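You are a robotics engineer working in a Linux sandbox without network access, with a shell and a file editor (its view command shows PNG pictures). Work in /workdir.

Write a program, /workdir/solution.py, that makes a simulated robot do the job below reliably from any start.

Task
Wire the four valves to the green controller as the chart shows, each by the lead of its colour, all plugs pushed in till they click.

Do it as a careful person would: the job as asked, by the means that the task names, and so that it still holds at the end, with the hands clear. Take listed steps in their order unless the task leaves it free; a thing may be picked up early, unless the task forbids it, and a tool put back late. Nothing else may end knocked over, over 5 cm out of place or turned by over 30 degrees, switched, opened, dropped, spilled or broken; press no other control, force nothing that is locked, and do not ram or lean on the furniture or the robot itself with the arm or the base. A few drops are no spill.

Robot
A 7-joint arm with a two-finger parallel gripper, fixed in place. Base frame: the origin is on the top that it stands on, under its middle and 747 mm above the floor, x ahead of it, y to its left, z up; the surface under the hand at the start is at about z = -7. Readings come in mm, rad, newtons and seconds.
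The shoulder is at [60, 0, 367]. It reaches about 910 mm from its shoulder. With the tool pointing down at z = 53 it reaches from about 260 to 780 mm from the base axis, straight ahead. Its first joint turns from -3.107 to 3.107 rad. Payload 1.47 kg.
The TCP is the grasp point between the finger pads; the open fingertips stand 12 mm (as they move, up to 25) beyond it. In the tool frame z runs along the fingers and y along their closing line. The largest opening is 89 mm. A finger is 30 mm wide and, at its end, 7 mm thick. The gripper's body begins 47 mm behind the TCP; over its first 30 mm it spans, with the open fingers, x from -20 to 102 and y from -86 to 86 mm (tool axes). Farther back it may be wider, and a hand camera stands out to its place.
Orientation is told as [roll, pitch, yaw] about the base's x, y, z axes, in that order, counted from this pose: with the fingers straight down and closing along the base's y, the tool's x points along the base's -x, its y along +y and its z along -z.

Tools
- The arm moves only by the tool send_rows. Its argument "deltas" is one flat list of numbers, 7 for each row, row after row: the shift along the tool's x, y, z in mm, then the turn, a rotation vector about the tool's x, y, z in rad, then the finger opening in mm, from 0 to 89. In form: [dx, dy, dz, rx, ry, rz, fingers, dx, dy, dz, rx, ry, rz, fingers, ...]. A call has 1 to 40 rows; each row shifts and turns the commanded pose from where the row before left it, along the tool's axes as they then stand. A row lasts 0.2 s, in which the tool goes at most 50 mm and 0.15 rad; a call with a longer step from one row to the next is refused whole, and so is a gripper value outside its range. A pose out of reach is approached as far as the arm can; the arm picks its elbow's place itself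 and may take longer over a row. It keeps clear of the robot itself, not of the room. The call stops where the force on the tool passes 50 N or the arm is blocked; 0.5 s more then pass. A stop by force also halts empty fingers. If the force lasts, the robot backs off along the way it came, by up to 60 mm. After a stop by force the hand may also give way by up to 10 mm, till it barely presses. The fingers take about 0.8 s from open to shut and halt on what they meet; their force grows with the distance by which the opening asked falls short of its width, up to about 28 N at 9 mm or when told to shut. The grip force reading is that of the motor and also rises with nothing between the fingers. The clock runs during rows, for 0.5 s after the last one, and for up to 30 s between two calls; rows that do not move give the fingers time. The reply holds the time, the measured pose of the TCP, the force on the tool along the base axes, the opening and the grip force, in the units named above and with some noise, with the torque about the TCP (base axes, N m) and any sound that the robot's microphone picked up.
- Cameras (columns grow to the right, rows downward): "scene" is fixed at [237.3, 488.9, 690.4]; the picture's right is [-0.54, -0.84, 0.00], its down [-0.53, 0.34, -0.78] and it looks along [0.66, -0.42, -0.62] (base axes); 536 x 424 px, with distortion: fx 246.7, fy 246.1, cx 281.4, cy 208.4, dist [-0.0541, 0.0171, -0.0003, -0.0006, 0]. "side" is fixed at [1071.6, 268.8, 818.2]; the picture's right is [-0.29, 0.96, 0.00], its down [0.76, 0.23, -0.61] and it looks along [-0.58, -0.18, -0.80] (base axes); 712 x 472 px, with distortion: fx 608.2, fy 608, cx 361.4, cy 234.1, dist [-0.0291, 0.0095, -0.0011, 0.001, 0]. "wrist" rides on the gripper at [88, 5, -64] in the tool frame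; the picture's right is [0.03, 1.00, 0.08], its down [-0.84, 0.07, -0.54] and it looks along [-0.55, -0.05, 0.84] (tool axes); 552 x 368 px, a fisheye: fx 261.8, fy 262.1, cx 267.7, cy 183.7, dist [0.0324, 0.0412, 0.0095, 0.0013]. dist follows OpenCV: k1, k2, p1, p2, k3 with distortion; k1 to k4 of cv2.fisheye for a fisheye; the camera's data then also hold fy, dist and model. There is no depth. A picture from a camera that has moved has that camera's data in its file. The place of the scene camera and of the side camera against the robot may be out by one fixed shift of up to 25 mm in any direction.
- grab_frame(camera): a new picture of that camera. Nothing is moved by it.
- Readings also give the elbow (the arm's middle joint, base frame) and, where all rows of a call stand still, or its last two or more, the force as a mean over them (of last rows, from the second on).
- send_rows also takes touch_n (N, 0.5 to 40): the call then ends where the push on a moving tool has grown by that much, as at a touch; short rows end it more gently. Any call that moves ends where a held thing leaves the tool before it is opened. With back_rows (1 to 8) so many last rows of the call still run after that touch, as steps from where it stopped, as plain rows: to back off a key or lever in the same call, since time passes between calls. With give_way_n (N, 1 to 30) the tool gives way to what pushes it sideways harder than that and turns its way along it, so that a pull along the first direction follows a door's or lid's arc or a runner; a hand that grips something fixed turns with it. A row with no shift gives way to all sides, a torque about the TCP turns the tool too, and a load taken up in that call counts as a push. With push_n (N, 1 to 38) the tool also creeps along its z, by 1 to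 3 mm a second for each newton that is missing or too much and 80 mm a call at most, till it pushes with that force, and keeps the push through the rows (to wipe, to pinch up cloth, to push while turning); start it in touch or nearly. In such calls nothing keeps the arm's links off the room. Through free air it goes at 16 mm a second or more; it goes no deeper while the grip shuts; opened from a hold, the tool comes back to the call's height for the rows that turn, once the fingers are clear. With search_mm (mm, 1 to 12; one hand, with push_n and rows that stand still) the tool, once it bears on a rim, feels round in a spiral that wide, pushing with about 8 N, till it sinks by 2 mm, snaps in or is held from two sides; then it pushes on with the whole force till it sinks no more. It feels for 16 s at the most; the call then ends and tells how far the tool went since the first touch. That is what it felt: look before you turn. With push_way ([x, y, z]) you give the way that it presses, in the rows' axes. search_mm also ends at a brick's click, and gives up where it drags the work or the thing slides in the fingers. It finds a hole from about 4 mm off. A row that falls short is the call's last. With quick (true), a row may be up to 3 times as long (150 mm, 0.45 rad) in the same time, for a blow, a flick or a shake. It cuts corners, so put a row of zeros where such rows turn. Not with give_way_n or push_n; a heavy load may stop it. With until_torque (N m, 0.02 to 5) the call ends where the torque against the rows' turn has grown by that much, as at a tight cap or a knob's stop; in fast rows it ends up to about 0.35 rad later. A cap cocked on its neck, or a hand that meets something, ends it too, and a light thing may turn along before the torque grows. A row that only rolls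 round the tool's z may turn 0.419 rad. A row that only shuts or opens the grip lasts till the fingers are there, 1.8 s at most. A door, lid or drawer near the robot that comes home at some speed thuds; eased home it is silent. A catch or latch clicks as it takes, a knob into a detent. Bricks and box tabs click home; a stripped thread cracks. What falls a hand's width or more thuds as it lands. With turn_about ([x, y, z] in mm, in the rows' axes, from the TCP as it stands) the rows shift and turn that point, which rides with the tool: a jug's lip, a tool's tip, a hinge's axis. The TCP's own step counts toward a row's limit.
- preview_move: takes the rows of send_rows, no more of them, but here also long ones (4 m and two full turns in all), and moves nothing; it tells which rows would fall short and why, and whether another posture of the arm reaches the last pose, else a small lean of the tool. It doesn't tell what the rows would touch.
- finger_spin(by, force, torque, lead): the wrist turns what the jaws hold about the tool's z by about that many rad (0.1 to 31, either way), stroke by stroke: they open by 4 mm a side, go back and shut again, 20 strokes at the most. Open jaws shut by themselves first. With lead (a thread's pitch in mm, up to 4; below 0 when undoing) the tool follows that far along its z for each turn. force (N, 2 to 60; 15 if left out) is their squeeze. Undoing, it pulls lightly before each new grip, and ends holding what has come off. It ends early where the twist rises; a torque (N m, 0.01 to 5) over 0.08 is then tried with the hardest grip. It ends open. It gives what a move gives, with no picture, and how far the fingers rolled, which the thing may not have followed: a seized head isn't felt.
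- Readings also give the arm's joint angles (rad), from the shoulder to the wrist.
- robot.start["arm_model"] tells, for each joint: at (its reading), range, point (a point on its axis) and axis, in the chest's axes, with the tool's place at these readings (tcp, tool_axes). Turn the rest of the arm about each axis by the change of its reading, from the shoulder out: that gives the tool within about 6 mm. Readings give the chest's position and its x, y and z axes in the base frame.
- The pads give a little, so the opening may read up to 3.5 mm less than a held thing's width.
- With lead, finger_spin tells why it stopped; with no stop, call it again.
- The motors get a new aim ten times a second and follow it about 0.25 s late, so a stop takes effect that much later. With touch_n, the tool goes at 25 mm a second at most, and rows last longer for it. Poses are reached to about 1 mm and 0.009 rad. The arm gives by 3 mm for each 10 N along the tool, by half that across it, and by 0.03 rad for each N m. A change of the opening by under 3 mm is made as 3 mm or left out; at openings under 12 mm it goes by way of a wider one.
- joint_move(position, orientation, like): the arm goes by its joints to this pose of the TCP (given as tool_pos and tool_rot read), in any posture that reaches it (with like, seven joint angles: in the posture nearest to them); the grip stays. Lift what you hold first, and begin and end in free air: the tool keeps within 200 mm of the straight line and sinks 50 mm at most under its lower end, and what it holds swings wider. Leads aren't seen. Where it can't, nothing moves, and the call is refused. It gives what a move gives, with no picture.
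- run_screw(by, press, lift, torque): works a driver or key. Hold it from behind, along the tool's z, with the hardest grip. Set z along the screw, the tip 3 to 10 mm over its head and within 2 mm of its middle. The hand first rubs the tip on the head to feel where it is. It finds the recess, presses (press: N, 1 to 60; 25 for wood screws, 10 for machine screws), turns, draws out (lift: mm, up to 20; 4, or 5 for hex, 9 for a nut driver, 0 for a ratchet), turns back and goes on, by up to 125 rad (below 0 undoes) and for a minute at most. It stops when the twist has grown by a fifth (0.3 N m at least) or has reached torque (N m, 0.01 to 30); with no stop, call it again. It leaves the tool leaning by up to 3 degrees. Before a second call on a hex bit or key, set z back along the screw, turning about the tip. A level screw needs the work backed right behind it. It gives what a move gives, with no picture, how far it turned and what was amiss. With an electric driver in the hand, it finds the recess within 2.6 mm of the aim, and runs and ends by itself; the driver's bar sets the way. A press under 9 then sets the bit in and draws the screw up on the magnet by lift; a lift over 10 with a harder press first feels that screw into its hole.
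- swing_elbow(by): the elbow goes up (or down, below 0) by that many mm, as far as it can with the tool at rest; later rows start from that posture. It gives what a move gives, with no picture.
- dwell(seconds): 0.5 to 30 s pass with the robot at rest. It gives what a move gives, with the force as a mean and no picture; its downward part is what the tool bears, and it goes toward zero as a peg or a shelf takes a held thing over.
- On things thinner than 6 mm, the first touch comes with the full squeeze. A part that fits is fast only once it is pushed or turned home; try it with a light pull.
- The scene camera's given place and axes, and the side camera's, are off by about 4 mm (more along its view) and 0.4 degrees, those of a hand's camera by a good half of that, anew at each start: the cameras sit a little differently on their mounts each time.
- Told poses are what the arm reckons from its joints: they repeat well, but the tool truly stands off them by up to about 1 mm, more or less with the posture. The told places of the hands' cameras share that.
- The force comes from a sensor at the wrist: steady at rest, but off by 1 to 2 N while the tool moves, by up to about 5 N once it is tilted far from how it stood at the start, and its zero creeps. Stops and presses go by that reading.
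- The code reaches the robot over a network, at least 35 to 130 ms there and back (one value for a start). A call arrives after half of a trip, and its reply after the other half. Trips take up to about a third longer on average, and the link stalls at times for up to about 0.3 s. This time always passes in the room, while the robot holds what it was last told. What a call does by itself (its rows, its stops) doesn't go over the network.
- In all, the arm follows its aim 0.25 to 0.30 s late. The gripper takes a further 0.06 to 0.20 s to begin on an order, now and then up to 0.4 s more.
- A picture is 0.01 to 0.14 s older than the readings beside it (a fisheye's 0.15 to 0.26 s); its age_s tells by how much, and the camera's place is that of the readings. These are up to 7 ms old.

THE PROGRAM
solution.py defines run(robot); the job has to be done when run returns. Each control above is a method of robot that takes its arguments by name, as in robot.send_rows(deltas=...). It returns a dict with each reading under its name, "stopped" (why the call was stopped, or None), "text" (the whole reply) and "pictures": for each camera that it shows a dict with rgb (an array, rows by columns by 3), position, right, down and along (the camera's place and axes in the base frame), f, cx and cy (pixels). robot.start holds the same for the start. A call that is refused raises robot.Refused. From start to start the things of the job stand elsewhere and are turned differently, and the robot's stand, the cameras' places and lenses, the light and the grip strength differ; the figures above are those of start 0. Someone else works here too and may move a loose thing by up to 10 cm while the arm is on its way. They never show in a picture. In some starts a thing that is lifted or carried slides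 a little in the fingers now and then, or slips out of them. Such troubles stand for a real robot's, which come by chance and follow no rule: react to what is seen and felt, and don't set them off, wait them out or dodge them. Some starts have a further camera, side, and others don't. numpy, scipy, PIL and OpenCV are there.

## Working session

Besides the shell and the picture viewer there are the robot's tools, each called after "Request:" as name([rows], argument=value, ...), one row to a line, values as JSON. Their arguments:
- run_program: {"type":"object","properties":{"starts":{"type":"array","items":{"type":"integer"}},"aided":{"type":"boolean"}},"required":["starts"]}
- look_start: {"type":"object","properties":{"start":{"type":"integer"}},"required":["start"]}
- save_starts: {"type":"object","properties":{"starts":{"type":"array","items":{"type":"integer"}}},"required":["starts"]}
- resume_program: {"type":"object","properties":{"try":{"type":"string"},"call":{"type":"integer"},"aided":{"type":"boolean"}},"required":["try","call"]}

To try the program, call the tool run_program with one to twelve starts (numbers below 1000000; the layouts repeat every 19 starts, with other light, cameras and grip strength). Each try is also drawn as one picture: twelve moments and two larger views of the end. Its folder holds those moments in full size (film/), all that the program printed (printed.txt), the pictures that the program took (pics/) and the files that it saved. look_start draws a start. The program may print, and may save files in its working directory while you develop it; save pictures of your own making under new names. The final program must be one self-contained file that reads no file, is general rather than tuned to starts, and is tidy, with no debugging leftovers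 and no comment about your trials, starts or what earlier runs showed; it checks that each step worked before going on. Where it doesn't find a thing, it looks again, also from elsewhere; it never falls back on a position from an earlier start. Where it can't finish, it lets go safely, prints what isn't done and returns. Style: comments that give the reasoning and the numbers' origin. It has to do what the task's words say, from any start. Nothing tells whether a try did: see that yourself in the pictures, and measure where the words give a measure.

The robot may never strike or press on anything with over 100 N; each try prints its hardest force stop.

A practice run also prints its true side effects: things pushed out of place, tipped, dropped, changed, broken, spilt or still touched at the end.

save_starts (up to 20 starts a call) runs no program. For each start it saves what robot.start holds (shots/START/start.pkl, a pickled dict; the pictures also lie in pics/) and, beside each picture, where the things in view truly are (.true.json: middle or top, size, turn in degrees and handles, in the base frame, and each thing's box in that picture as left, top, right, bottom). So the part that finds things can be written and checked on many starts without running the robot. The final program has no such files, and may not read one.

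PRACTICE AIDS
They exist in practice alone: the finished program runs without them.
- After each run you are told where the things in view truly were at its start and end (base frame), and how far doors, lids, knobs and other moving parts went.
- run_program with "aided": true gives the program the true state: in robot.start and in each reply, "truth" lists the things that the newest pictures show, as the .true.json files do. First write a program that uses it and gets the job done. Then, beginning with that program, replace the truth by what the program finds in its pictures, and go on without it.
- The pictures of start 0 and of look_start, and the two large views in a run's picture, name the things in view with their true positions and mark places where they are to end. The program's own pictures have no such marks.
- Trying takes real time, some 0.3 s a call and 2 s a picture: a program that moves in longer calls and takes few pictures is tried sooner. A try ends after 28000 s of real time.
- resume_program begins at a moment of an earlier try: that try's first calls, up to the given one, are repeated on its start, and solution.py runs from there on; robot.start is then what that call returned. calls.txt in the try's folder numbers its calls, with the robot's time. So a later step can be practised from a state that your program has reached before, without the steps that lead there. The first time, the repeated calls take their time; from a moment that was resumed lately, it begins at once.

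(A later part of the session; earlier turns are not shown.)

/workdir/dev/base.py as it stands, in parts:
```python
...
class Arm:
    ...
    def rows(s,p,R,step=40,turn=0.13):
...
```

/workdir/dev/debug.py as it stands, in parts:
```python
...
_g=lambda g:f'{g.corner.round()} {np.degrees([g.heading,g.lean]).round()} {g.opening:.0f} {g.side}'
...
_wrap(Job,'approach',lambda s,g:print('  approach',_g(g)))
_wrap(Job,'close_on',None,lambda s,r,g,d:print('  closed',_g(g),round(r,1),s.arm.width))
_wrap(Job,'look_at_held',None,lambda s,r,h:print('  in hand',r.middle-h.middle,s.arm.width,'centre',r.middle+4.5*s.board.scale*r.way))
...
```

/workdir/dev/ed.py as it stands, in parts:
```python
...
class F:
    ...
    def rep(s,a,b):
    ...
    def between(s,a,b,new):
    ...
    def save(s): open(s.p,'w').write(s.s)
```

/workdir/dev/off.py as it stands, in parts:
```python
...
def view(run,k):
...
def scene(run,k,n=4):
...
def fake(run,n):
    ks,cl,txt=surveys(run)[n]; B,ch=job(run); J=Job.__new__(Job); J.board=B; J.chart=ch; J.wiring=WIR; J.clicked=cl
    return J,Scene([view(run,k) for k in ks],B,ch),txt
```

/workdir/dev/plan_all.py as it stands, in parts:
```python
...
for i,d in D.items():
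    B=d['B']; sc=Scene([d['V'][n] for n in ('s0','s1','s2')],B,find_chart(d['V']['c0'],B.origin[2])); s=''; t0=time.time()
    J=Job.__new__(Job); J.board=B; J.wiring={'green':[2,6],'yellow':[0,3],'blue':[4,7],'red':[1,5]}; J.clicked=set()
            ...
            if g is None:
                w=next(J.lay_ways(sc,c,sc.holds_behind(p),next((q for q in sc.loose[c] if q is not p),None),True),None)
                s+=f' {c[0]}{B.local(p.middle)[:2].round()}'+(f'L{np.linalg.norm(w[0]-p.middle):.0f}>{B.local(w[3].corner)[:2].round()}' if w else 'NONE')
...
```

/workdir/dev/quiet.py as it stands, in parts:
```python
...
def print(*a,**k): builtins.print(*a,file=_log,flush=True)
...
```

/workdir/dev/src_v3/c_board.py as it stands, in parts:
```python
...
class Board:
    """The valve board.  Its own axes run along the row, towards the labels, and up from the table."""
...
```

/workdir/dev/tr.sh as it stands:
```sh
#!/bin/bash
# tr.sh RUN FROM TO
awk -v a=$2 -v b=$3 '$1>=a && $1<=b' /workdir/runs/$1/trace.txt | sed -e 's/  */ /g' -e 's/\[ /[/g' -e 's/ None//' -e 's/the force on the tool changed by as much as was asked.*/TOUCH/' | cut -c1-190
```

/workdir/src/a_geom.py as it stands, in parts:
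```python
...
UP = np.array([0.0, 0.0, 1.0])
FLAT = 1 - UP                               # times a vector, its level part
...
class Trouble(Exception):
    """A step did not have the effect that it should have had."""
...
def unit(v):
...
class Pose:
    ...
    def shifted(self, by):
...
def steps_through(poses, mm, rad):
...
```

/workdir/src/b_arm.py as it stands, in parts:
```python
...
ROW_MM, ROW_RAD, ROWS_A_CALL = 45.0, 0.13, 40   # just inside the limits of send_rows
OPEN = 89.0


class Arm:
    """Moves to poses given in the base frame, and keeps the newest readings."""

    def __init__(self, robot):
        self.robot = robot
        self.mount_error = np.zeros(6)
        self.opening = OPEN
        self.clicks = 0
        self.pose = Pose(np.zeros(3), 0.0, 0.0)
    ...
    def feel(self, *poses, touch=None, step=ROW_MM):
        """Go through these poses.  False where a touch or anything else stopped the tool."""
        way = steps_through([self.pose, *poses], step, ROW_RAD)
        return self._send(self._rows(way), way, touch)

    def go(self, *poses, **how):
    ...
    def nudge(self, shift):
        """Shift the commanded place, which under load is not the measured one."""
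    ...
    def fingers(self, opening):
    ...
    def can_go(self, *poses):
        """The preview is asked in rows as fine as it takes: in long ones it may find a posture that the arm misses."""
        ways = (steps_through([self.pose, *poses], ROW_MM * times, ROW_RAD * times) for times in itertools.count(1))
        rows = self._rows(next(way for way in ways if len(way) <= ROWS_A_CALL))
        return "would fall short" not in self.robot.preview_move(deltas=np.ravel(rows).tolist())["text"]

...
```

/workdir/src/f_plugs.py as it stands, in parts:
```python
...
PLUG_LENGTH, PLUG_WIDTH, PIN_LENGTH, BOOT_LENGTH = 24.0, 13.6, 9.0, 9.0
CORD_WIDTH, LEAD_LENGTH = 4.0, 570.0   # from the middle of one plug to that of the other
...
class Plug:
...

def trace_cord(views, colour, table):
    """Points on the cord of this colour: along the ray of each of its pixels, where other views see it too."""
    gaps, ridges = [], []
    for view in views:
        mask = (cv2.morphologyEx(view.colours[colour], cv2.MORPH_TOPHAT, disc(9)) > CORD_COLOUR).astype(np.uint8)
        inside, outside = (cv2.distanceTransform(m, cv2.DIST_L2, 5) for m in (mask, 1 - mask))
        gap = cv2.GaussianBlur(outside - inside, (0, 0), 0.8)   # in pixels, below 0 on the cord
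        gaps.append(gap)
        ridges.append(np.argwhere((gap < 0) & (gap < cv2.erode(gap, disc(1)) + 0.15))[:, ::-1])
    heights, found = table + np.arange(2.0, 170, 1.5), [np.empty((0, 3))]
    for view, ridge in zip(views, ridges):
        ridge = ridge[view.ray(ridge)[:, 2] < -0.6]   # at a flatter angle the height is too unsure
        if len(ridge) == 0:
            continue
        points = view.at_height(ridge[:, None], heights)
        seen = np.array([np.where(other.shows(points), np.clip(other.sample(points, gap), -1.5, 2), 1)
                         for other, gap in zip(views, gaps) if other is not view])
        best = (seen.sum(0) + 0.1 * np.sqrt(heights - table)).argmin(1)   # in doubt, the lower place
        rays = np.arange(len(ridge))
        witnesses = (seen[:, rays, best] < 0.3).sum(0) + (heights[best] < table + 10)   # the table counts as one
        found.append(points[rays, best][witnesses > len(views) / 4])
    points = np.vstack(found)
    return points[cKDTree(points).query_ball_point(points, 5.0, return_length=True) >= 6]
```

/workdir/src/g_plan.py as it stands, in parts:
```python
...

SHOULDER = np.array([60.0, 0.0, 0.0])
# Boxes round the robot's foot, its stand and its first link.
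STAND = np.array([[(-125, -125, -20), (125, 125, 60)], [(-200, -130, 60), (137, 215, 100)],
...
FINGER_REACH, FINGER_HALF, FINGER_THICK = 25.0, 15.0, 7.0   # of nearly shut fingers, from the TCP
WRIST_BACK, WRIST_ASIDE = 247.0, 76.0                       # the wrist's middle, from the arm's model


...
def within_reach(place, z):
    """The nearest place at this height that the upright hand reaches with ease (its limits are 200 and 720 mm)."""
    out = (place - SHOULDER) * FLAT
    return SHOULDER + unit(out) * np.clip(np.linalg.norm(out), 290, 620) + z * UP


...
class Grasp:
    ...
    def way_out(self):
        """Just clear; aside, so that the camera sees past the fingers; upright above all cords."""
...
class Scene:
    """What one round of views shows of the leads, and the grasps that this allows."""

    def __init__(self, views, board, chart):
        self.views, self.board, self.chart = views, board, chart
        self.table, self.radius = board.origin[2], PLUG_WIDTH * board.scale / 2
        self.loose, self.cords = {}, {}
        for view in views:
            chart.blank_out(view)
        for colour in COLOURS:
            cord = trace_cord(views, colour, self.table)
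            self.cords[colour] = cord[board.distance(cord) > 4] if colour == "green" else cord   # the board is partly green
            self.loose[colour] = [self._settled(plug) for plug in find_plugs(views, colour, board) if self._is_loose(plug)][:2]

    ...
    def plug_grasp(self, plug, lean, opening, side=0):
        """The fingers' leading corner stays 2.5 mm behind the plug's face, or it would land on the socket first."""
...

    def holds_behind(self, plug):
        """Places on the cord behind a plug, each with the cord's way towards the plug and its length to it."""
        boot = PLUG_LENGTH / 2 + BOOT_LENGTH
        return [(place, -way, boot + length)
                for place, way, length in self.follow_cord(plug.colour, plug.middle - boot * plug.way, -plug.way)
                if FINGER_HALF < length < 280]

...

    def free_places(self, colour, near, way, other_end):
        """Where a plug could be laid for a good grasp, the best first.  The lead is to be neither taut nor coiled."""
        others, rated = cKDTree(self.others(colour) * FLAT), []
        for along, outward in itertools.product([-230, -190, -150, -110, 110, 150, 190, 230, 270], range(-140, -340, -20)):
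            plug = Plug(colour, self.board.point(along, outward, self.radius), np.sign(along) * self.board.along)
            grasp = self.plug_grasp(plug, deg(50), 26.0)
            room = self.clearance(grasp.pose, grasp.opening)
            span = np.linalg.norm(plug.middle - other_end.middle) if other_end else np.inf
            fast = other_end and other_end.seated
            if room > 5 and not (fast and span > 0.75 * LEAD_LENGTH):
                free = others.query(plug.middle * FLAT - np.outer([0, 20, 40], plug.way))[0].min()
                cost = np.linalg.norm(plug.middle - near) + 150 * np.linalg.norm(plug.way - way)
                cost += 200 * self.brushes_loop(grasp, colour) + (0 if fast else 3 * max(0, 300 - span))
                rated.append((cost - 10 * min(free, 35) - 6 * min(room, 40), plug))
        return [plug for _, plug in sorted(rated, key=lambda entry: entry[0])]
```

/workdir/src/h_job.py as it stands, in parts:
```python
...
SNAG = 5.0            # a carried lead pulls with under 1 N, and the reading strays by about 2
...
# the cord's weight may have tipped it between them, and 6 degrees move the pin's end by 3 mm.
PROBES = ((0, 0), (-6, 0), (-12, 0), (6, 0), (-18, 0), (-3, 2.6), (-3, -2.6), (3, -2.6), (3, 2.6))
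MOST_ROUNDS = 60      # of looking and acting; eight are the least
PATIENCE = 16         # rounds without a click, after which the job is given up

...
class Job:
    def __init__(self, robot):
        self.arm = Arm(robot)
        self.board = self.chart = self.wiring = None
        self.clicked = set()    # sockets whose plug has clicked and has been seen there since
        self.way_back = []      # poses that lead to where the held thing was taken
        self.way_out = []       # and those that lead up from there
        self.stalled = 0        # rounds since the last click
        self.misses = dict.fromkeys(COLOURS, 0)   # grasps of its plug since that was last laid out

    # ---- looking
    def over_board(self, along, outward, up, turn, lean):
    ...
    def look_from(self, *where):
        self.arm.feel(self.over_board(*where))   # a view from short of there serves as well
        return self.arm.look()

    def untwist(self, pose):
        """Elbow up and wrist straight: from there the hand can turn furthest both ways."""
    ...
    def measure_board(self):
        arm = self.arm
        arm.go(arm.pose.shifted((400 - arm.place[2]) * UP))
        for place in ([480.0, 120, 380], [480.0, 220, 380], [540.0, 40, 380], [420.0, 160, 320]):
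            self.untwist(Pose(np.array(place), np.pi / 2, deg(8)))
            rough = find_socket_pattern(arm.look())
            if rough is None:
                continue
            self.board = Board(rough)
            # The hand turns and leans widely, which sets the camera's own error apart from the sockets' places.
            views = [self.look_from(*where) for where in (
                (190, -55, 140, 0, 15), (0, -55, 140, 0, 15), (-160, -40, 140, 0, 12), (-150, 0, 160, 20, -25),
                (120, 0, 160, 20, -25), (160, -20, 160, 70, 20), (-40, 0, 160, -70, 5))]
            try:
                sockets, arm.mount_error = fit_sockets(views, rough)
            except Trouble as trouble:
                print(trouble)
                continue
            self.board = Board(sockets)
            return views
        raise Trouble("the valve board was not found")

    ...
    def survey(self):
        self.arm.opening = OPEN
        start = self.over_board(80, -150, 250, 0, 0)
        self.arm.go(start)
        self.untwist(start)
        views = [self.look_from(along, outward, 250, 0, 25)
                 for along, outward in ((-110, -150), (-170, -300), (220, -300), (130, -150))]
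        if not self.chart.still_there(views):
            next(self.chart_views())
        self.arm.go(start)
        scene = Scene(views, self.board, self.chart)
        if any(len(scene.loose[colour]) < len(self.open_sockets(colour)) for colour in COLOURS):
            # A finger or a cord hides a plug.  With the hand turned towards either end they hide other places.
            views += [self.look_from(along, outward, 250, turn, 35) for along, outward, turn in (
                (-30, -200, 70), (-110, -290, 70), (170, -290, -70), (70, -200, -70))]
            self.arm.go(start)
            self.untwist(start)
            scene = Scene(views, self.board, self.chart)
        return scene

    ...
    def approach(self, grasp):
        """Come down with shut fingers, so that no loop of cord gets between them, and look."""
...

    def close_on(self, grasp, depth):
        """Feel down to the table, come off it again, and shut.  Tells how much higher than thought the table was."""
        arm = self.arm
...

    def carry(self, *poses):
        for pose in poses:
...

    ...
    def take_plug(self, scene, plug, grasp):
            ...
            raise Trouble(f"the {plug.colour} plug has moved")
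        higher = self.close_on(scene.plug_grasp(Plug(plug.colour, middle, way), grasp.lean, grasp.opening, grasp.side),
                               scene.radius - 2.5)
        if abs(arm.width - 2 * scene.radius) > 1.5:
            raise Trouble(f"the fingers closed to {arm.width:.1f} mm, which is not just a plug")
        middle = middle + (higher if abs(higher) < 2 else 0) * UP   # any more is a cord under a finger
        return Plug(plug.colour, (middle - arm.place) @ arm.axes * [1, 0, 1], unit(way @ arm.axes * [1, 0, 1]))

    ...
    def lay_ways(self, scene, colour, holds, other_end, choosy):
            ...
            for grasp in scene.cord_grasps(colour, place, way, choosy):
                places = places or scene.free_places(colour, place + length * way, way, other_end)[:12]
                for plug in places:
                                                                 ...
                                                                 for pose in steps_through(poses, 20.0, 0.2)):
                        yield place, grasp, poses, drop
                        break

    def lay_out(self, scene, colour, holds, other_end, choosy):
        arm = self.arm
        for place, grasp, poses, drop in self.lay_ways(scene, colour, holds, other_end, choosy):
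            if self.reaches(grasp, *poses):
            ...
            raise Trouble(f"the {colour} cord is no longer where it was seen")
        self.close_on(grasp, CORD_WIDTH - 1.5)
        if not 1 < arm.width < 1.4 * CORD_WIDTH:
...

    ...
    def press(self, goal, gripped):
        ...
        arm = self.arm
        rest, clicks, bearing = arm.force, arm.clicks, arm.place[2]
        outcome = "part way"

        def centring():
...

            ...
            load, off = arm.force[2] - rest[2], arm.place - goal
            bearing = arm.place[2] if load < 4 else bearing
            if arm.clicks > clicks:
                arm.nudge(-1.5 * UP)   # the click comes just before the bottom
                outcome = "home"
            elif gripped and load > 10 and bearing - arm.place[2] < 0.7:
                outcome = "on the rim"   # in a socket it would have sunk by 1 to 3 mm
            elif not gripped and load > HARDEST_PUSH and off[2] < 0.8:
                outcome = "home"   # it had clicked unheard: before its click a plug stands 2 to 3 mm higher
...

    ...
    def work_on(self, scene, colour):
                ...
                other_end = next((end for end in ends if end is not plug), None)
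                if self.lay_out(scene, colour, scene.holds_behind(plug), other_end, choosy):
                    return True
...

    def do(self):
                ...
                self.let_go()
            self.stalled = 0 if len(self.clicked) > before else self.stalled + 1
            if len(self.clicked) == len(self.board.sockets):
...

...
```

```bash
cd /workdir/dev && cat > x.py <<'EOF'
from ed import F
g=F('src/g_plan.py')
g.rep('''SHOULDER = np.array([60.0, 0.0, 0.0])
''','').rep('''WRIST_BACK, WRIST_ASIDE = 247.0, 76.0                       # the wrist's middle, from the arm's model
''','').rep("return SHOULDER + unit(out)","return SHOULDER * FLAT + unit(out)").save()
b=F('src/b_arm.py')
b.rep('''OPEN = 89.0

''','''OPEN = 89.0
SHOULDER = np.array([60.0, 0.0, 367.0])
WRIST_BACK, WRIST_ASIDE, ARM_LENGTH = 247.0, 76.0, 649.0   # from the TCP and from the shoulder, by the arm's model


def slack(pose):
    """How far the arm is from being straight.  An elbow that passes through straight does not come back by rows."""
    x, y, z = (pose.place - SHOULDER) @ pose.axes
    return ARM_LENGTH - np.hypot(np.hypot(x, y) - WRIST_ASIDE, z - WRIST_BACK)

''').rep('''        way = steps_through([self.pose, *poses], step, ROW_RAD)
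''','''        if any(slack(pose) < 7 for pose in poses):
            raise Trouble("that is out of reach")
        way = steps_through([self.pose, *poses], step, ROW_RAD)
''').rep('''        ways = (steps_through([self.pose, *poses], ROW_MM * times''','''        if min(map(slack, poses)) < 25:
            return False
        ways = (steps_through([self.pose, *poses], ROW_MM * times''').save()
h=F('src/h_job.py')
h.rep('''        self.arm.feel(self.over_board(*where))   # a view from short of there serves as well
''','''        pose = self.over_board(*where)
        while slack(pose) < 25:
            pose = pose.shifted(5 * unit((SHOULDER - pose.place) * FLAT))
        self.arm.feel(pose)   # a view from short of there serves as well
''')
h.rep('''        self.arm.go(start)
        self.untwist(start)
        views = [''','''        self.arm.feel(start)
        self.untwist(start)
        views = [''')
h.rep('''        rest, clicks, bearing = arm.force, arm.clicks, arm.place[2]
        outcome = "part way"
''','''        rest, clicks, outcome = arm.force, arm.clicks, "part way"
        loads, heights = [], []
''').rep('''            bearing = arm.place[2] if load < 4 else bearing
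''','''            loads.append(max([load, *loads]))
            heights.append(off[2])
            sunk = np.interp(4.0, loads, heights) - off[2]
''').rep('''            elif gripped and load > 10 and bearing - arm.place[2] < 0.7:
                outcome = "on the rim"   # in a socket it would have sunk by 1 to 3 mm
''','''            elif gripped and load > 10 and sunk < min(0.14 * (load - 5), 2.5):
                outcome = "on the rim"   # in a socket it sinks by about 0.25 mm for each newton
''')
h.rep("PROBES = ((0, 0), (-6, 0), (-12, 0), (6, 0), (-18, 0), (-3, 2.6)","PROBES = ((0, 0), (-6, 0), (-12, 0), (-18, 0), (6, 0), (-3, 2.6)")
h.rep('''        self.clicked = set() ''','''        self.table_heights = []   # as seen, and as felt at each grasp
        self.clicked = set() ''')
h.rep('''            self.board = Board(sockets)
''','''            self.board = Board(sockets)
            self.table_heights = [self.board.origin[2]]
''')
h.s=h.s.replace("Scene(views, self.board, self.chart)","Scene(views, self.board, self.chart, np.median(self.table_heights))")
h.between('    def close_on','    def carry','''    def close_on(self, scene, grasp):
        """Feel down to the table, come off it again, and shut."""
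        arm = self.arm
        self.way_out = grasp.way_out
        arm.go(grasp.way_out[0], touch=SNAG)
        arm.fingers(grasp.opening)
        if not arm.feel(grasp.pose.shifted(5 * UP), grasp.pose.shifted(-3 * UP), touch=4, step=2):
            early = arm.place[2] - grasp.pose.place[2]
            if early > CORD_WIDTH + 1:
                raise Trouble("a finger landed on something")
            if abs(grasp.corner[2] + early - scene.table) < CORD_WIDTH - 1:   # any more is a cord under a finger
                self.table_heights.append(grasp.corner[2] + early)
        arm.nudge(0.8 * UP)
        self.way_back = [arm.pose.shifted(3 * UP)]
        arm.fingers(0)

''')
h.rep('''        higher = self.close_on(scene.plug_grasp(Plug(plug.colour, middle, way), grasp.lean, grasp.opening, grasp.side),
                               scene.radius - 2.5)
''','''        self.close_on(scene, scene.plug_grasp(Plug(plug.colour, middle, way), grasp.lean, grasp.opening, grasp.side))
''').rep('''        middle = middle + (higher if abs(higher) < 2 else 0) * UP   # any more is a cord under a finger
''','''        middle = middle + (np.median(self.table_heights) - scene.table) * UP
''').rep("self.close_on(grasp, CORD_WIDTH - 1.5)","self.close_on(scene, grasp)").save()
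F('src/g_plan.py').rep('''    def __init__(self, views, board, chart):
        self.views, self.board, self.chart = views, board, chart
        self.table, self.radius = board.origin[2], PLUG_WIDTH * board.scale / 2
''','''    def __init__(self, views, board, chart, table):
        self.board, self.chart, self.table = board, chart, table
        self.radius = PLUG_WIDTH * board.scale / 2
''').rep("trace_cord(views, colour, self.table)","trace_cord(views, colour, table)").save()
F('dev/debug.py').rep("lambda s,r,g,d:print('  closed',_g(g),round(r,1),s.arm.width)","lambda s,r,sc,g:print('  closed',_g(g),round(s.arm.place[2]-.8-g.pose.place[2],1),s.arm.width)").save()
F('dev/off.py').rep("Scene([view(run,k) for k in ks],B,ch)","Scene([view(run,k) for k in ks],B,ch,B.origin[2])").save()
F('dev/plan_all.py').rep("B.origin[2]));","B.origin[2]),B.origin[2]);").save()
EOF
python3 x.py; cd ..; ./build.sh dev/quiet.py dev/debug.py; for r in 29 35 38; do grep -E "^(plug in|lay\?|laid|Looking|The|  loose|  closed)" runs/013_start$r/log.txt | sed -e 's/  */ /g' -e 's/\. / /g' -e 's/\.\]/]/g' -e "s/[',]//g" | awk '/loose/{l=$0} /^lay\?/{if(l)print l; l=""; c=$0; f=1} /^plug in/{print substr($0,1,18);f=0} /closed/{g=$0} /^laid/{print "   ",c,g,$0} /^Looking|^The/{print}' | cut -c1-200; echo; done
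```

```text
plug in yellow 3 [
 loose {r: [(690 -97 0 -14) (157 -5 0 171)] y: [(268 -11 0 164)] g: [(306 -95 0 176) (860 -55 0 0)] b: [(225 -32 0 109) (719 -241 0 0)]}
    lay? yellow 18 True  closed [356 -43 -7] [153 50] 16 -1 0.1 2.7 laid out [375 -81 200]
 loose {r: [(710 -98 0 -15) (185 -32 0 156)] y: [(284 -62 0 166)] g: [(320 -94 0 179) (873 -55 0 3)] b: [(225 -31 0 110) (719 -242 0 -1)]}
The yellow lead cant be taken as it lies.
plug in red 5 [710
 loose {r: [(181 -38 0 159)] y: [(278 -61 0 156)] g: [(318 -95 0 177) (872 -55 0 1)] b: [(225 -32 0 107) (719 -241 0 0)]}
    lay? yellow 16 True  closed [527 -72 -7] [194 25] 16 -1 0.1 2.7 laid out [578 -84 199]
 loose {r: [(200 -51 0 169)] y: [(336 -68 0 160)] g: [(343 -86 0 -178) (892 -54 0 -2)] b: [(224 -32 0 108) (719 -241 0 -1)]}
    lay? yellow 17 True  closed [536 -77 -7] [189 0] 16 -1 0.1 3.0 laid out [ 571 -143 200]
 loose {r: [(238 -59 0 170)] y: [(379 -79 0 146)] g: [(370 -94 3 169) (903 -53 0 -4)] b: [(249 -28 0 98) (727 -243 0 -2)]}
    lay? yellow 17 False  closed [ 568 -115 -7] [179 0] 16 -1 0.0 3.0 laid out [ 564 -142 200]
 loose {r: [(265 -61 0 141)] y: [(382 -77 0 144)] g: [(369 -89 0 165) (879 -43 0 48)] b: [(293 -28 0 77) (732 -243 0 -1)]}
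    lay? yellow 17 False  closed [ 544 -123 -7] [178 0] 16 -1 0.3 2.7 laid out [ 417 -127 201]
plug in red 1 [205
 loose {r: [] y: [(354 -113 0 2)] g: [(344 -130 0 163) (877 -50 0 27)] b: [(293 -28 0 75) (732 -243 0 -1)]}
Looking again: a finger landed on something.
 loose {r: [] y: [(354 -113 0 2)] g: [(343 -130 0 164) (878 -50 0 27)] b: [(293 -28 0 75) (732 -243 0 -1)]}
    lay? yellow 19 True  closed [ 345 -153 4] [164 0] 26 -1 1.9 2.7 laid out [ 341 -138 200]
 loose {r: [] y: [(289 -98 0 77)] g: [(344 -130 0 167) (877 -49 0 27)] b: [(295 -24 0 79) (732 -243 0 -1)]}
    lay? yellow 18 False  closed [ 282 -143 -7] [102 25] 16 -1 0.3 2.7 laid out [ 320 -130 200]
 loose {r: [] y: [(249 -87 0 131)] g: [(344 -132 0 169) (877 -49 0 27)] b: [(295 -24 0 77) (732 -243 0 -1)]}
    lay? yellow 17 False  closed [ 280 -123 -4] [138 25] 26 -1 -3.5 3.0 laid out [ 320 -131 199]
 loose {r: [] y: [(238 -119 0 140)] g: [(344 -132 0 166) (878 -50 0 27)] b: [(295 -25 0 77) (732 -243 0 -2)]}
    lay? blue 18 False  closed [287 -61 -7] [81 25] 16 1 0.0 3.0 laid out [335 -90 200]
plug in blue 4 [24
 loose {r: [] y: [(278 -90 0 -142)] g: [(344 -132 0 166) (878 -50 0 27)] b: [(745 -234 0 -17)]}
    lay? yellow 18 True  closed [317 -58 -7] [214 25] 16 -1 0.2 2.7 laid out [339 -79 200]
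plug in yellow 0 [
plug in blue 7 [ 7
plug in green 6 [8
plug in green 2 [ 

 loose {r: [(312 41 -2 152) (827 -38 -2 -19)] y: [(689 49 -2 10) (166 58 -2 173)] g: [(742 -81 -2 -25) (207 -48 -2 165)] b: [(323 -129 -2 154) (830 -88 -2 26)]}
    lay? yellow 18 True  closed [524 17 -9] [ 5 25] 16 1 0.3 2.4 laid out [494 -82 200]
plug in yellow 3 [
plug in yellow 0 [
plug in red 5 [821
 loose {r: [(267 23 -2 -157)] y: [] g: [(742 -81 -2 -24) (207 -48 -2 165)] b: [(323 -129 -2 155) (830 -89 -2 28)]}
    lay? red 18 True  closed [464 31 -9] [168 0] 16 -1 0.4 3.1 laid out [482 -23 200]
 loose {r: [(290 44 -2 174)] y: [] g: [(742 -81 -2 -24) (206 -48 -2 165)] b: [(323 -129 -2 154) (830 -89 -2 26)]}
    lay? red 17 True  closed [422 11 -9] [162 0] 16 -1 0.4 2.9 laid out [414 -24 200]
 loose {r: [(296 55 -2 150)] y: [] g: [(742 -81 -2 -25) (207 -48 -2 164)] b: [(323 -129 -2 154) (830 -88 -2 27)]}
    lay? red 18 False  closed [361 16 -9] [139 25] 16 -1 0.2 2.9 laid out [383 -24 200]
 loose {r: [(322 -3 -2 159)] y: [] g: [(742 -81 -2 -24) (207 -48 -2 164)] b: [(323 -129 -2 155) (830 -89 -2 26)]}
    lay? red 19 False  closed [355 -17 -9] [157 0] 16 -1 0.2 2.9 laid out [350 -23 201]
plug in green 2 [2
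plug in red 1 [313
plug in green 6 [7
 loose {r: [] y: [] g: [] b: [(323 -129 -2 155) (830 -89 -2 26)]}
    lay? blue 18 True  closed [ 366 -152 -9] [156 0] 16 -1 0.1 3.6 laid out [ 365 -124 201]
plug in blue 4 [ 3
plug in blue 7 [85

plug in yellow 3 [
plug in yellow 0 [
 loose {r: [(836 -38 1 32) (312 4 1 174)] y: [] g: [(297 -112 1 166) (838 -61 1 -1)] b: [(696 -107 1 -8) (163 -95 1 -136)]}
    lay? red 19 True  closed [792 -64 -6] [30 25] 16 1 -0.5 3.1 laid out [680 -6 200]
 loose {r: [(771 -4 1 7) (280 19 1 146)] y: [] g: [(760 12 1 21) (262 -113 1 154)] b: [(695 -107 1 -8) (163 -95 1 -138)]}
    lay? red 18 True  closed [695 -17 -6] [10 50] 16 1 -0.3 3.1 laid out [678 -47 200]
 loose {r: [(251 30 1 166) (771 -50 1 1)] y: [] g: [(760 -31 1 15) (228 -115 1 165)] b: [(696 -107 1 -9) (163 -95 1 -138)]}
    lay? red 18 False  closed [681 -53 -6] [ 5 50] 16 1 -0.6 3.1 laid out [637 -12 200]
 loose {r: [(728 -14 1 1) (210 43 1 160)] y: [] g: [(718 5 1 14) (212 -133 1 -178)] b: [(696 -107 1 -9) (163 -95 1 -138)]}
    lay? red 18 False  closed [621 -20 -6] [10 25] 16 1 -0.5 2.7 laid out [629 -52 201]
plug in blue 4 [16
plug in red 5 [739
 loose {r: [(213 40 1 -180)] y: [] g: [(751 31 1 -29) (230 -112 1 -158)] b: [(695 -105 1 -3)]}
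    lay? red 18 True  closed [288 37 -6] [-10 0] 16 1 -0.6 2.7 laid out [347 -30 201]
plug in red 1 [268
plug in blue 7 [ 6
plug in green 2 [ 
 loose {r: [] y: [] g: [(781 35 1 -19)] b: []}
    lay? green 18 True  closed [734 46 -6] [-5 0] 16 1 -0.3 2.7 laid out [680 -7 200]
plug in green 6 [7
```

```bash
cd /workdir/dev && cat > x.py <<'EOF'
from ed import F
g=F('src/g_plan.py')
g.rep('''    def holds_behind(self, plug):
        """Places on the cord behind a plug, each with the cord's way towards the plug and its length to it."""
        boot = PLUG_LENGTH / 2 + BOOT_LENGTH
''','''    def holds_behind(self, plug, choosy):
        """Places on the cord behind a plug, each with the cord's way towards the plug and its length to it."""
        boot = PLUG_LENGTH / 2 + BOOT_LENGTH
        longest = 110 if choosy else 280   # from further back, the plug is dragged rather than carried
''').rep("if FINGER_HALF < length < 280]","if FINGER_HALF < length < longest]")
g.rep("def free_places(self, colour, near, way, other_end):","def free_places(self, colour, near, way, other_end, tried):")
g.rep('''                rated.append((cost - 10''','''                cost += sum(3 * max(0, 80 - np.linalg.norm(plug.middle - place)) for place in tried)
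                rated.append((cost - 10''').save()
h=F('src/h_job.py')
h.rep("scene.holds_behind(plug)","scene.holds_behind(plug, choosy)")
h.rep("way, other_end)[:12]","way, other_end, self.tried)[:12]")
h.rep("yield place, grasp, poses, drop","yield place, grasp, poses, drop, plug.middle")
h.rep("for place, grasp, poses, drop in self.lay_ways","for place, grasp, poses, drop, goal in self.lay_ways")
h.rep('''            return False
        view = self.approach(grasp)
''','''            return False
        self.tried.append(goal)
        view = self.approach(grasp)
''')
h.rep('''        self.stalled = 0        # rounds since the last click
''','''        self.stalled = 0        # rounds since the last click
        self.tried = []         # places to which plugs were to be moved in these rounds
''')
h.rep("self.stalled = 0 if len(self.clicked) > before else self.stalled + 1","self.stalled, self.tried = (0, []) if len(self.clicked) > before else (self.stalled + 1, self.tried)")
h.rep("MOST_ROUNDS = 60","MOST_ROUNDS = 80").rep("PATIENCE = 16","PATIENCE = 24").save()
F('dev/plan_all.py').rep("holds_behind(p)","holds_behind(p,False)").save()
EOF
python3 x.py; cd ..; ./build.sh dev/quiet.py dev/debug.py
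```

```text
(no output)
```

Request:
run_program(starts=[33,36,30,31,32,23,56,48], aided=true)

```text
start 33: the program ran to its end; ended at 1197 s after 642 calls; force stops 0; side effects: none; picture: runs/014_start33/film.png
truly, at the start (base frame, mm): red lead middle [603.0, -20.0, -2.0]; red plug middle [849.0, -57.0, 2.0], turned 114.0 degrees; red plug middle [336.0, 11.0, 2.0], turned 82.0 degrees; blue lead middle [523.0, -140.0, -3.0]; blue plug middle [803.0, -122.0, 2.0], turned -94.0 degrees; blue plug middle [280.0, -235.0, 2.0], turned 151.0 degrees; yellow lead middle [488.0, -17.0, -2.0]; yellow plug middle [760.0, -13.0, 2.0], turned 114.0 degrees; yellow plug middle [224.0, -6.0, 2.0], turned -117.0 degrees; green lead middle [481.0, -72.0, 0.0]; green plug middle [735.0, -184.0, 2.0], turned 147.0 degrees; green plug middle [210.0, -71.0, 2.0], turned -144.0 degrees
truly, at the end (base frame, mm): red lead middle [473.0, 22.0, 103.0]; red plug middle [559.0, 106.0, 65.0], turned -103.0 degrees; red plug middle [346.0, 110.0, 91.0], turned 170.0 degrees; blue lead middle [639.0, 5.0, 120.0]; blue plug middle [753.0, 92.0, 91.0], turned -86.0 degrees; blue plug middle [523.0, 107.0, 66.0], turned 88.0 degrees; yellow lead middle [431.0, 67.0, 109.0]; yellow plug middle [487.0, 109.0, 65.0], turned -93.0 degrees; yellow plug middle [256.0, 114.0, 91.0], turned 178.0 degrees; green lead middle [554.0, 8.0, 104.0]; green plug middle [664.0, 96.0, 91.0], turned -111.0 degrees; green plug middle [451.0, 110.0, 65.0], turned 87.0 degrees; wiring chart middle [600.0, -333.0, 118.0], turned -169.0 degrees

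start 36: the program ran to its end; ended at 1483 s after 780 calls; force stops 0; side effects: none; picture: runs/014_start36/film.png
truly, at the start (base frame, mm): red lead middle [558.0, -59.0, -2.0]; red plug middle [829.0, -27.0, 1.0], turned 96.0 degrees; red plug middle [301.0, -92.0, 1.0], turned -85.0 degrees; blue lead middle [453.0, -120.0, -4.0]; blue plug middle [694.0, -213.0, 1.0], turned -141.0 degrees; blue plug middle [191.0, -77.0, 1.0], turned -129.0 degrees; yellow lead middle [538.0, -78.0, -1.0]; yellow plug middle [804.0, -133.0, 1.0], turned 88.0 degrees; yellow plug middle [276.0, 2.0, 1.0], turned -104.0 degrees; green lead middle [472.0, -74.0, -3.0]; green plug middle [749.0, -140.0, 1.0], turned 75.0 degrees; green plug middle [196.0, -6.0, 1.0], turned -90.0 degrees
truly, at the end (base frame, mm): red lead middle [476.0, 45.0, 69.0]; red plug middle [573.0, 99.0, 64.0], turned 112.0 degrees; red plug middle [364.0, 114.0, 88.0], turned 149.0 degrees; blue lead middle [617.0, 6.0, 114.0]; blue plug middle [764.0, 75.0, 88.0], turned 165.0 degrees; blue plug middle [538.0, 102.0, 63.0], turned 85.0 degrees; yellow lead middle [445.0, 51.0, 94.0]; yellow plug middle [503.0, 106.0, 63.0], turned -95.0 degrees; yellow plug middle [276.0, 123.0, 88.0], turned 172.0 degrees; green lead middle [535.0, 36.0, 81.0]; green plug middle [676.0, 83.0, 88.0], turned 122.0 degrees; green plug middle [468.0, 109.0, 63.0], turned -165.0 degrees; wiring chart middle [426.0, -303.0, 118.0], turned -176.0 degrees

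start 30: the program ran to its end; ended at 1673 s after 958 calls; force stops 0; side effects: none; picture: runs/014_start30/film.png
truly, at the start (base frame, mm): red lead middle [596.0, -78.0, 0.0]; red plug middle [870.0, -88.0, 4.0], turned -81.0 degrees; red plug middle [321.0, -65.0, 4.0], turned -84.0 degrees; blue lead middle [561.0, -194.0, 0.0]; blue plug middle [831.0, -226.0, 4.0], turned -123.0 degrees; blue plug middle [299.0, -154.0, 4.0], turned -143.0 degrees; yellow lead middle [530.0, -51.0, 0.0]; yellow plug middle [800.0, -58.0, 4.0], turned 95.0 degrees; yellow plug middle [263.0, -11.0, 4.0], turned -117.0 degrees; green lead middle [547.0, -87.0, 1.0]; green plug middle [811.0, -151.0, 4.0], turned 110.0 degrees; green plug middle [287.0, 20.0, 4.0], turned -104.0 degrees; wiring chart middle [515.0, -323.0, 121.0], turned -175.0 degrees
truly, at the end (base frame, mm): red lead middle [443.0, 17.0, 107.0]; red plug middle [561.0, 98.0, 63.0], turned -96.0 degrees; red plug middle [363.0, 113.0, 87.0], turned 103.0 degrees; blue lead middle [640.0, -7.0, 116.0]; blue plug middle [741.0, 76.0, 87.0], turned -70.0 degrees; blue plug middle [528.0, 102.0, 63.0], turned 82.0 degrees; yellow lead middle [381.0, 25.0, 97.0]; yellow plug middle [495.0, 105.0, 63.0], turned -95.0 degrees; yellow plug middle [280.0, 122.0, 87.0], turned 130.0 degrees; green lead middle [556.0, 8.0, 89.0]; green plug middle [658.0, 84.0, 87.0], turned 13.0 degrees; green plug middle [461.0, 108.0, 63.0], turned 35.0 degrees; wiring chart middle [515.0, -323.0, 121.0], turned -175.0 degrees

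start 31: the program ran to its end; ended at 2429 s after 1507 calls; force stops 0; side effects: none; picture: runs/014_start31/film.png
truly, at the start (base frame, mm): red lead middle [437.0, 52.0, -1.0]; red plug middle [709.0, 44.0, 3.0], turned 74.0 degrees; red plug middle [207.0, -44.0, 3.0], turned -18.0 degrees; blue lead middle [579.0, -5.0, -1.0]; blue plug middle [860.0, 33.0, 3.0], turned -79.0 degrees; blue plug middle [298.0, -52.0, 3.0], turned 100.0 degrees; yellow lead middle [561.0, 67.0, -2.0]; yellow plug middle [837.0, 89.0, 3.0], turned 94.0 degrees; yellow plug middle [287.0, 37.0, 3.0], turned -83.0 degrees; green lead middle [518.0, 4.0, -1.0]; green plug middle [787.0, -38.0, 3.0], turned -121.0 degrees; green plug middle [240.0, -36.0, 3.0], turned 98.0 degrees; wiring chart middle [464.0, -203.0, 119.0], turned -164.0 degrees
truly, at the end (base frame, mm): red lead middle [394.0, 144.0, 53.0]; red plug middle [541.0, 205.0, 65.0], turned 116.0 degrees; red plug middle [274.0, 147.0, 14.0], turned -176.0 degrees; blue lead middle [634.0, 114.0, 114.0]; blue plug middle [734.0, 216.0, 90.0], turned -76.0 degrees; blue plug middle [507.0, 201.0, 67.0], turned 96.0 degrees; yellow lead middle [396.0, 127.0, 66.0]; yellow plug middle [471.0, 199.0, 65.0], turned -87.0 degrees; yellow plug middle [245.0, 175.0, 90.0], turned -122.0 degrees; green lead middle [552.0, 108.0, 120.0]; green plug middle [645.0, 209.0, 90.0], turned -64.0 degrees; green plug middle [436.0, 196.0, 64.0], turned 87.0 degrees; wiring chart middle [464.0, -203.0, 119.0], turned -164.0 degrees

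start 32: the program ran to its end; ended at 3578 s after 1909 calls; force stops 0; side effects: none; picture: runs/014_start32/film.png
truly, at the start (base frame, mm): red lead middle [440.0, -64.0, 4.0]; red plug middle [667.0, -57.0, 7.0], turned 150.0 degrees; red plug middle [207.0, -39.0, 7.0], turned -110.0 degrees; blue lead middle [496.0, -82.0, 3.0]; blue plug middle [769.0, -146.0, 7.0], turned -112.0 degrees; blue plug middle [232.0, -98.0, 7.0], turned -145.0 degrees; yellow lead middle [570.0, -3.0, 3.0]; yellow plug middle [841.0, 11.0, 7.0], turned -86.0 degrees; yellow plug middle [301.0, -41.0, 7.0], turned -161.0 degrees; green lead middle [521.0, -19.0, 3.0]; green plug middle [797.0, -67.0, 7.0], turned 74.0 degrees; green plug middle [253.0, -25.0, 7.0], turned -84.0 degrees; wiring chart middle [449.0, -272.0, 136.0], turned 174.0 degrees
truly, at the end (base frame, mm): red lead middle [426.0, 58.0, 104.0]; red plug middle [571.0, 122.0, 68.0], turned -58.0 degrees; red plug middle [363.0, 123.0, 94.0], turned -91.0 degrees; blue lead middle [594.0, 60.0, 108.0]; blue plug middle [536.0, 123.0, 68.0], turned -137.0 degrees; blue plug middle [762.0, 111.0, 94.0], turned 19.0 degrees; yellow lead middle [400.0, 47.0, 83.0]; yellow plug middle [501.0, 124.0, 68.0], turned -98.0 degrees; yellow plug middle [275.0, 125.0, 94.0], turned 173.0 degrees; green lead middle [559.0, 48.0, 79.0]; green plug middle [674.0, 114.0, 93.0], turned -145.0 degrees; green plug middle [466.0, 125.0, 68.0], turned 141.0 degrees; wiring chart middle [449.0, -272.0, 136.0], turned 174.0 degrees

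start 23: the program ran to its end; ended at 2910 s after 1872 calls; force stops 0; side effects: none; picture: runs/014_start23/film.png
truly, at the start (base frame, mm): red lead middle [577.0, -72.0, -5.0]; red plug middle [852.0, -107.0, 0.0], turned -93.0 degrees; red plug middle [302.0, -46.0, 0.0], turned 14.0 degrees; blue lead middle [601.0, -129.0, -3.0]; blue plug middle [872.0, -146.0, 0.0], turned -83.0 degrees; blue plug middle [330.0, -87.0, 0.0], turned 98.0 degrees; yellow lead middle [482.0, -28.0, -5.0]; yellow plug middle [754.0, -32.0, 0.0], turned -75.0 degrees; yellow plug middle [215.0, 38.0, 0.0], turned -110.0 degrees; green lead middle [400.0, -16.0, -3.0]; green plug middle [624.0, -115.0, 0.0], turned 131.0 degrees; green plug middle [173.0, 23.0, 1.0], turned 133.0 degrees; wiring chart middle [461.0, -275.0, 126.0], turned -171.0 degrees
truly, at the end (base frame, mm): red lead middle [484.0, 65.0, 109.0]; red plug middle [556.0, 124.0, 63.0], turned -90.0 degrees; red plug middle [343.0, 129.0, 89.0], turned 127.0 degrees; blue lead middle [684.0, 47.0, 60.0]; blue plug middle [751.0, 109.0, 89.0], turned -11.0 degrees; blue plug middle [520.0, 125.0, 63.0], turned 88.0 degrees; yellow lead middle [381.0, 52.0, 77.0]; yellow plug middle [484.0, 127.0, 63.0], turned -93.0 degrees; yellow plug middle [254.0, 134.0, 89.0], turned 136.0 degrees; green lead middle [540.0, 99.0, 110.0]; green plug middle [661.0, 113.0, 89.0], turned -127.0 degrees; green plug middle [449.0, 129.0, 63.0], turned 61.0 degrees; wiring chart middle [654.0, -217.0, 126.0], turned -142.0 degrees

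start 56: the program ran to its end; ended at 1255 s after 692 calls; force stops 0; side effects: none; picture: runs/014_start56/film.png
truly, at the start (base frame, mm): red lead middle [591.0, 68.0, -3.0]; red plug middle [852.0, 140.0, 1.0], turned 101.0 degrees; red plug middle [334.0, 56.0, 1.0], turned 80.0 degrees; blue lead middle [554.0, 14.0, -3.0]; blue plug middle [818.0, 115.0, 1.0], turned 115.0 degrees; blue plug middle [291.0, -54.0, 1.0], turned -118.0 degrees; yellow lead middle [439.0, 8.0, -3.0]; yellow plug middle [698.0, 31.0, 1.0], turned 131.0 degrees; yellow plug middle [208.0, -47.0, 1.0], turned 159.0 degrees; green lead middle [456.0, -121.0, -3.0]; green plug middle [711.0, -47.0, 1.0], turned -117.0 degrees; green plug middle [216.0, -123.0, 1.0], turned -146.0 degrees
truly, at the end (base frame, mm): red lead middle [415.0, 101.0, 84.0]; red plug middle [532.0, 193.0, 63.0], turned -173.0 degrees; red plug middle [323.0, 166.0, 89.0], turned 95.0 degrees; blue lead middle [600.0, 109.0, 74.0]; blue plug middle [724.0, 207.0, 89.0], turned -86.0 degrees; blue plug middle [497.0, 188.0, 64.0], turned 94.0 degrees; yellow lead middle [393.0, 110.0, 102.0]; yellow plug middle [462.0, 185.0, 63.0], turned 122.0 degrees; yellow plug middle [235.0, 158.0, 89.0], turned -71.0 degrees; green lead middle [528.0, 97.0, 99.0]; green plug middle [636.0, 198.0, 89.0], turned -176.0 degrees; green plug middle [426.0, 182.0, 63.0], turned 127.0 degrees; wiring chart middle [582.0, -273.0, 124.0], turned -179.0 degrees

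start 48: the program ran to its end; ended at 1244 s after 671 calls; force stops 0; side effects: none; picture: runs/014_start48/film.png
truly, at the start (base frame, mm): red lead middle [423.0, -52.0, -3.0]; red plug middle [692.0, -99.0, 0.0], turned 179.0 degrees; red plug middle [153.0, -5.0, 0.0], turned 78.0 degrees; blue lead middle [453.0, -170.0, -5.0]; blue plug middle [724.0, -242.0, 0.0], turned 91.0 degrees; blue plug middle [223.0, -27.0, 0.0], turned 17.0 degrees; yellow lead middle [523.0, -56.0, -4.0]; yellow plug middle [785.0, -109.0, 0.0], turned -89.0 degrees; yellow plug middle [263.0, -17.0, 0.0], turned 103.0 degrees; green lead middle [581.0, -78.0, -4.0]; green plug middle [861.0, -56.0, 0.0], turned 95.0 degrees; green plug middle [301.0, -95.0, 0.0], turned 86.0 degrees; wiring chart middle [469.0, -327.0, 125.0], turned 171.0 degrees
truly, at the end (base frame, mm): red lead middle [458.0, 10.0, 71.0]; red plug middle [544.0, 81.0, 58.0], turned -95.0 degrees; red plug middle [345.0, 99.0, 83.0], turned 104.0 degrees; blue lead middle [619.0, -17.0, 73.0]; blue plug middle [725.0, 56.0, 83.0], turned -101.0 degrees; blue plug middle [510.0, 85.0, 58.0], turned 85.0 degrees; yellow lead middle [389.0, 23.0, 70.0]; yellow plug middle [477.0, 89.0, 58.0], turned -74.0 degrees; yellow plug middle [262.0, 108.0, 83.0], turned 62.0 degrees; green lead middle [518.0, 1.0, 72.0]; green plug middle [641.0, 65.0, 83.0], turned 59.0 degrees; green plug middle [444.0, 92.0, 58.0], turned -129.0 degrees; wiring chart middle [469.0, -327.0, 125.0], turned 171.0 degrees
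```

```bash
cd /workdir; cat > dev/sum.sh <<'EOF'
#!/bin/bash
# short summary of runs
for d in /workdir/runs/$1*; do echo "== $(basename $d)"; grep -E "^(plug in|laid|Looking|Stopping|Done|Not done|The |  HEARD|  shoulder|Trace|FILLED|press again|  -> [op]|[A-Za-z]*Error|free)" $d/log.txt | sed -e 's/the commanded pose.*//' -e 's/the hand did not get through (stopped in//' -e 's/^plug in /+/' -e 's/^\(+[a-z]\)[a-z]* \([0-9]\) .*/\1\2/' -e 's/^laid out.*/lay/' -e "s/Looking again: /!/" -e "s/The \(.\).* lead can.t be taken as it lies./\1NOWAY/" -e "/^FILLED/s/, //g" -e "s/^FILLED.*/F/" -e "s/the force on the tool changed by as much as was asked/TOUCH/" -e "s/  HEARD heard: //" -e 's/^Done.*/Done/' -e 's/  -> //' -e 's/on the rim/rim/' -e 's/a finger landed on something./landed/' -e 's/ row [0-9]*: //' -e 's/the held thing left the tool; /LEFT/' -e 's/the fingers closed to \(.*\) mm, which is/\1/' | cut -c1-70 | uniq -c | awk '{n=$1; $1=""; sub(/^ +/,""); printf "%s%s|",$0,(n>1?"*"n:"")}'; echo; done
EOF
dev/sum.sh 014
```

```text
== 014_start23
+y3|lay|+y0|lay*2|+g2|lay|+g6|+r5|lay|+r1|lay*2|+b4|lay*4|+b7|F*2|bNOWAY|F|bNOWAY|F|bNOWAY|F|bNOWAY|F|bNOWAY|F|bNOWAY|F|bNOWAY|F|bNOWAY|F|bNOWAY|F|bNOWAY|F|bNOWAY|F|bNOWAY|F|bNOWAY|F|bNOWAY|F|bNOWAY|F|bNOWAY|F|bNOWAY|F|bNOWAY|F|bNOWAY|F|bNOWAY|F|bNOWAY|F|bNOWAY|F|bNOWAY|F|bNOWAY|Not done: these leads are not plugged in at both ends: blue.|
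== 014_start30
lay*4|+y3|rim|lay|+g6|+g2|+y0|+r5|lay|+r1|lay|+b4|!LEFT|+b4|+b7|F|Done|
== 014_start31
+y3|+y0|lay*2|+r5|lay|+r1|rim*9|!the pin does not go into the socket.|+r1|rim*3|part way|shoulder|part way|shoulder|part way|!the plug did not click.|rNOWAY|+b4|part way|shoulder|rNOWAY|+b7|rNOWAY|+g2|rNOWAY|+g6|rNOWAY*24|Not done: these leads are not plugged in at both ends: red.|
== 014_start32
lay|+y3|lay*3|+y0|+g2|rim*9|!the pin does not go into the socket.|lay|+g2|rim*9|!the pin does not go into the socket.|+g6|lay*5|+r1|gNOWAY|lay|gNOWAY|lay*4|+r5|rim*9|!the pin does not go into the socket.|lay|+r5|lay*14|thud|lay*2|+g2|+b4|part way|shoulder|lay|+b7|F|Done|
== 014_start33
lay|+r5|lay|+r1|lay|+y3|lay|+y0|+g2|+g6|lay|+b4|+b7|F|Done|
== 014_start36
lay*3|thud|+r1|part way|shoulder|lay*3|+r5|+y3|yNOWAY|+g2|!14.4 not one cord.|yNOWAY|+g6|lay|+y0|+b4|lay|+b7|F|Done|
== 014_start48
+y3|lay|yNOWAY|+r5|rim|lay*2|+y0|+r1|lay|+b4|lay|+b7|+g2|lay|+g6|F|Done|
== 014_start56
+b4|lay|+b7|lay|!TOUCH;|+r1|lay*2|+r5|+y3|+y0|lay*2|+g2|+g6|F|Done|
```

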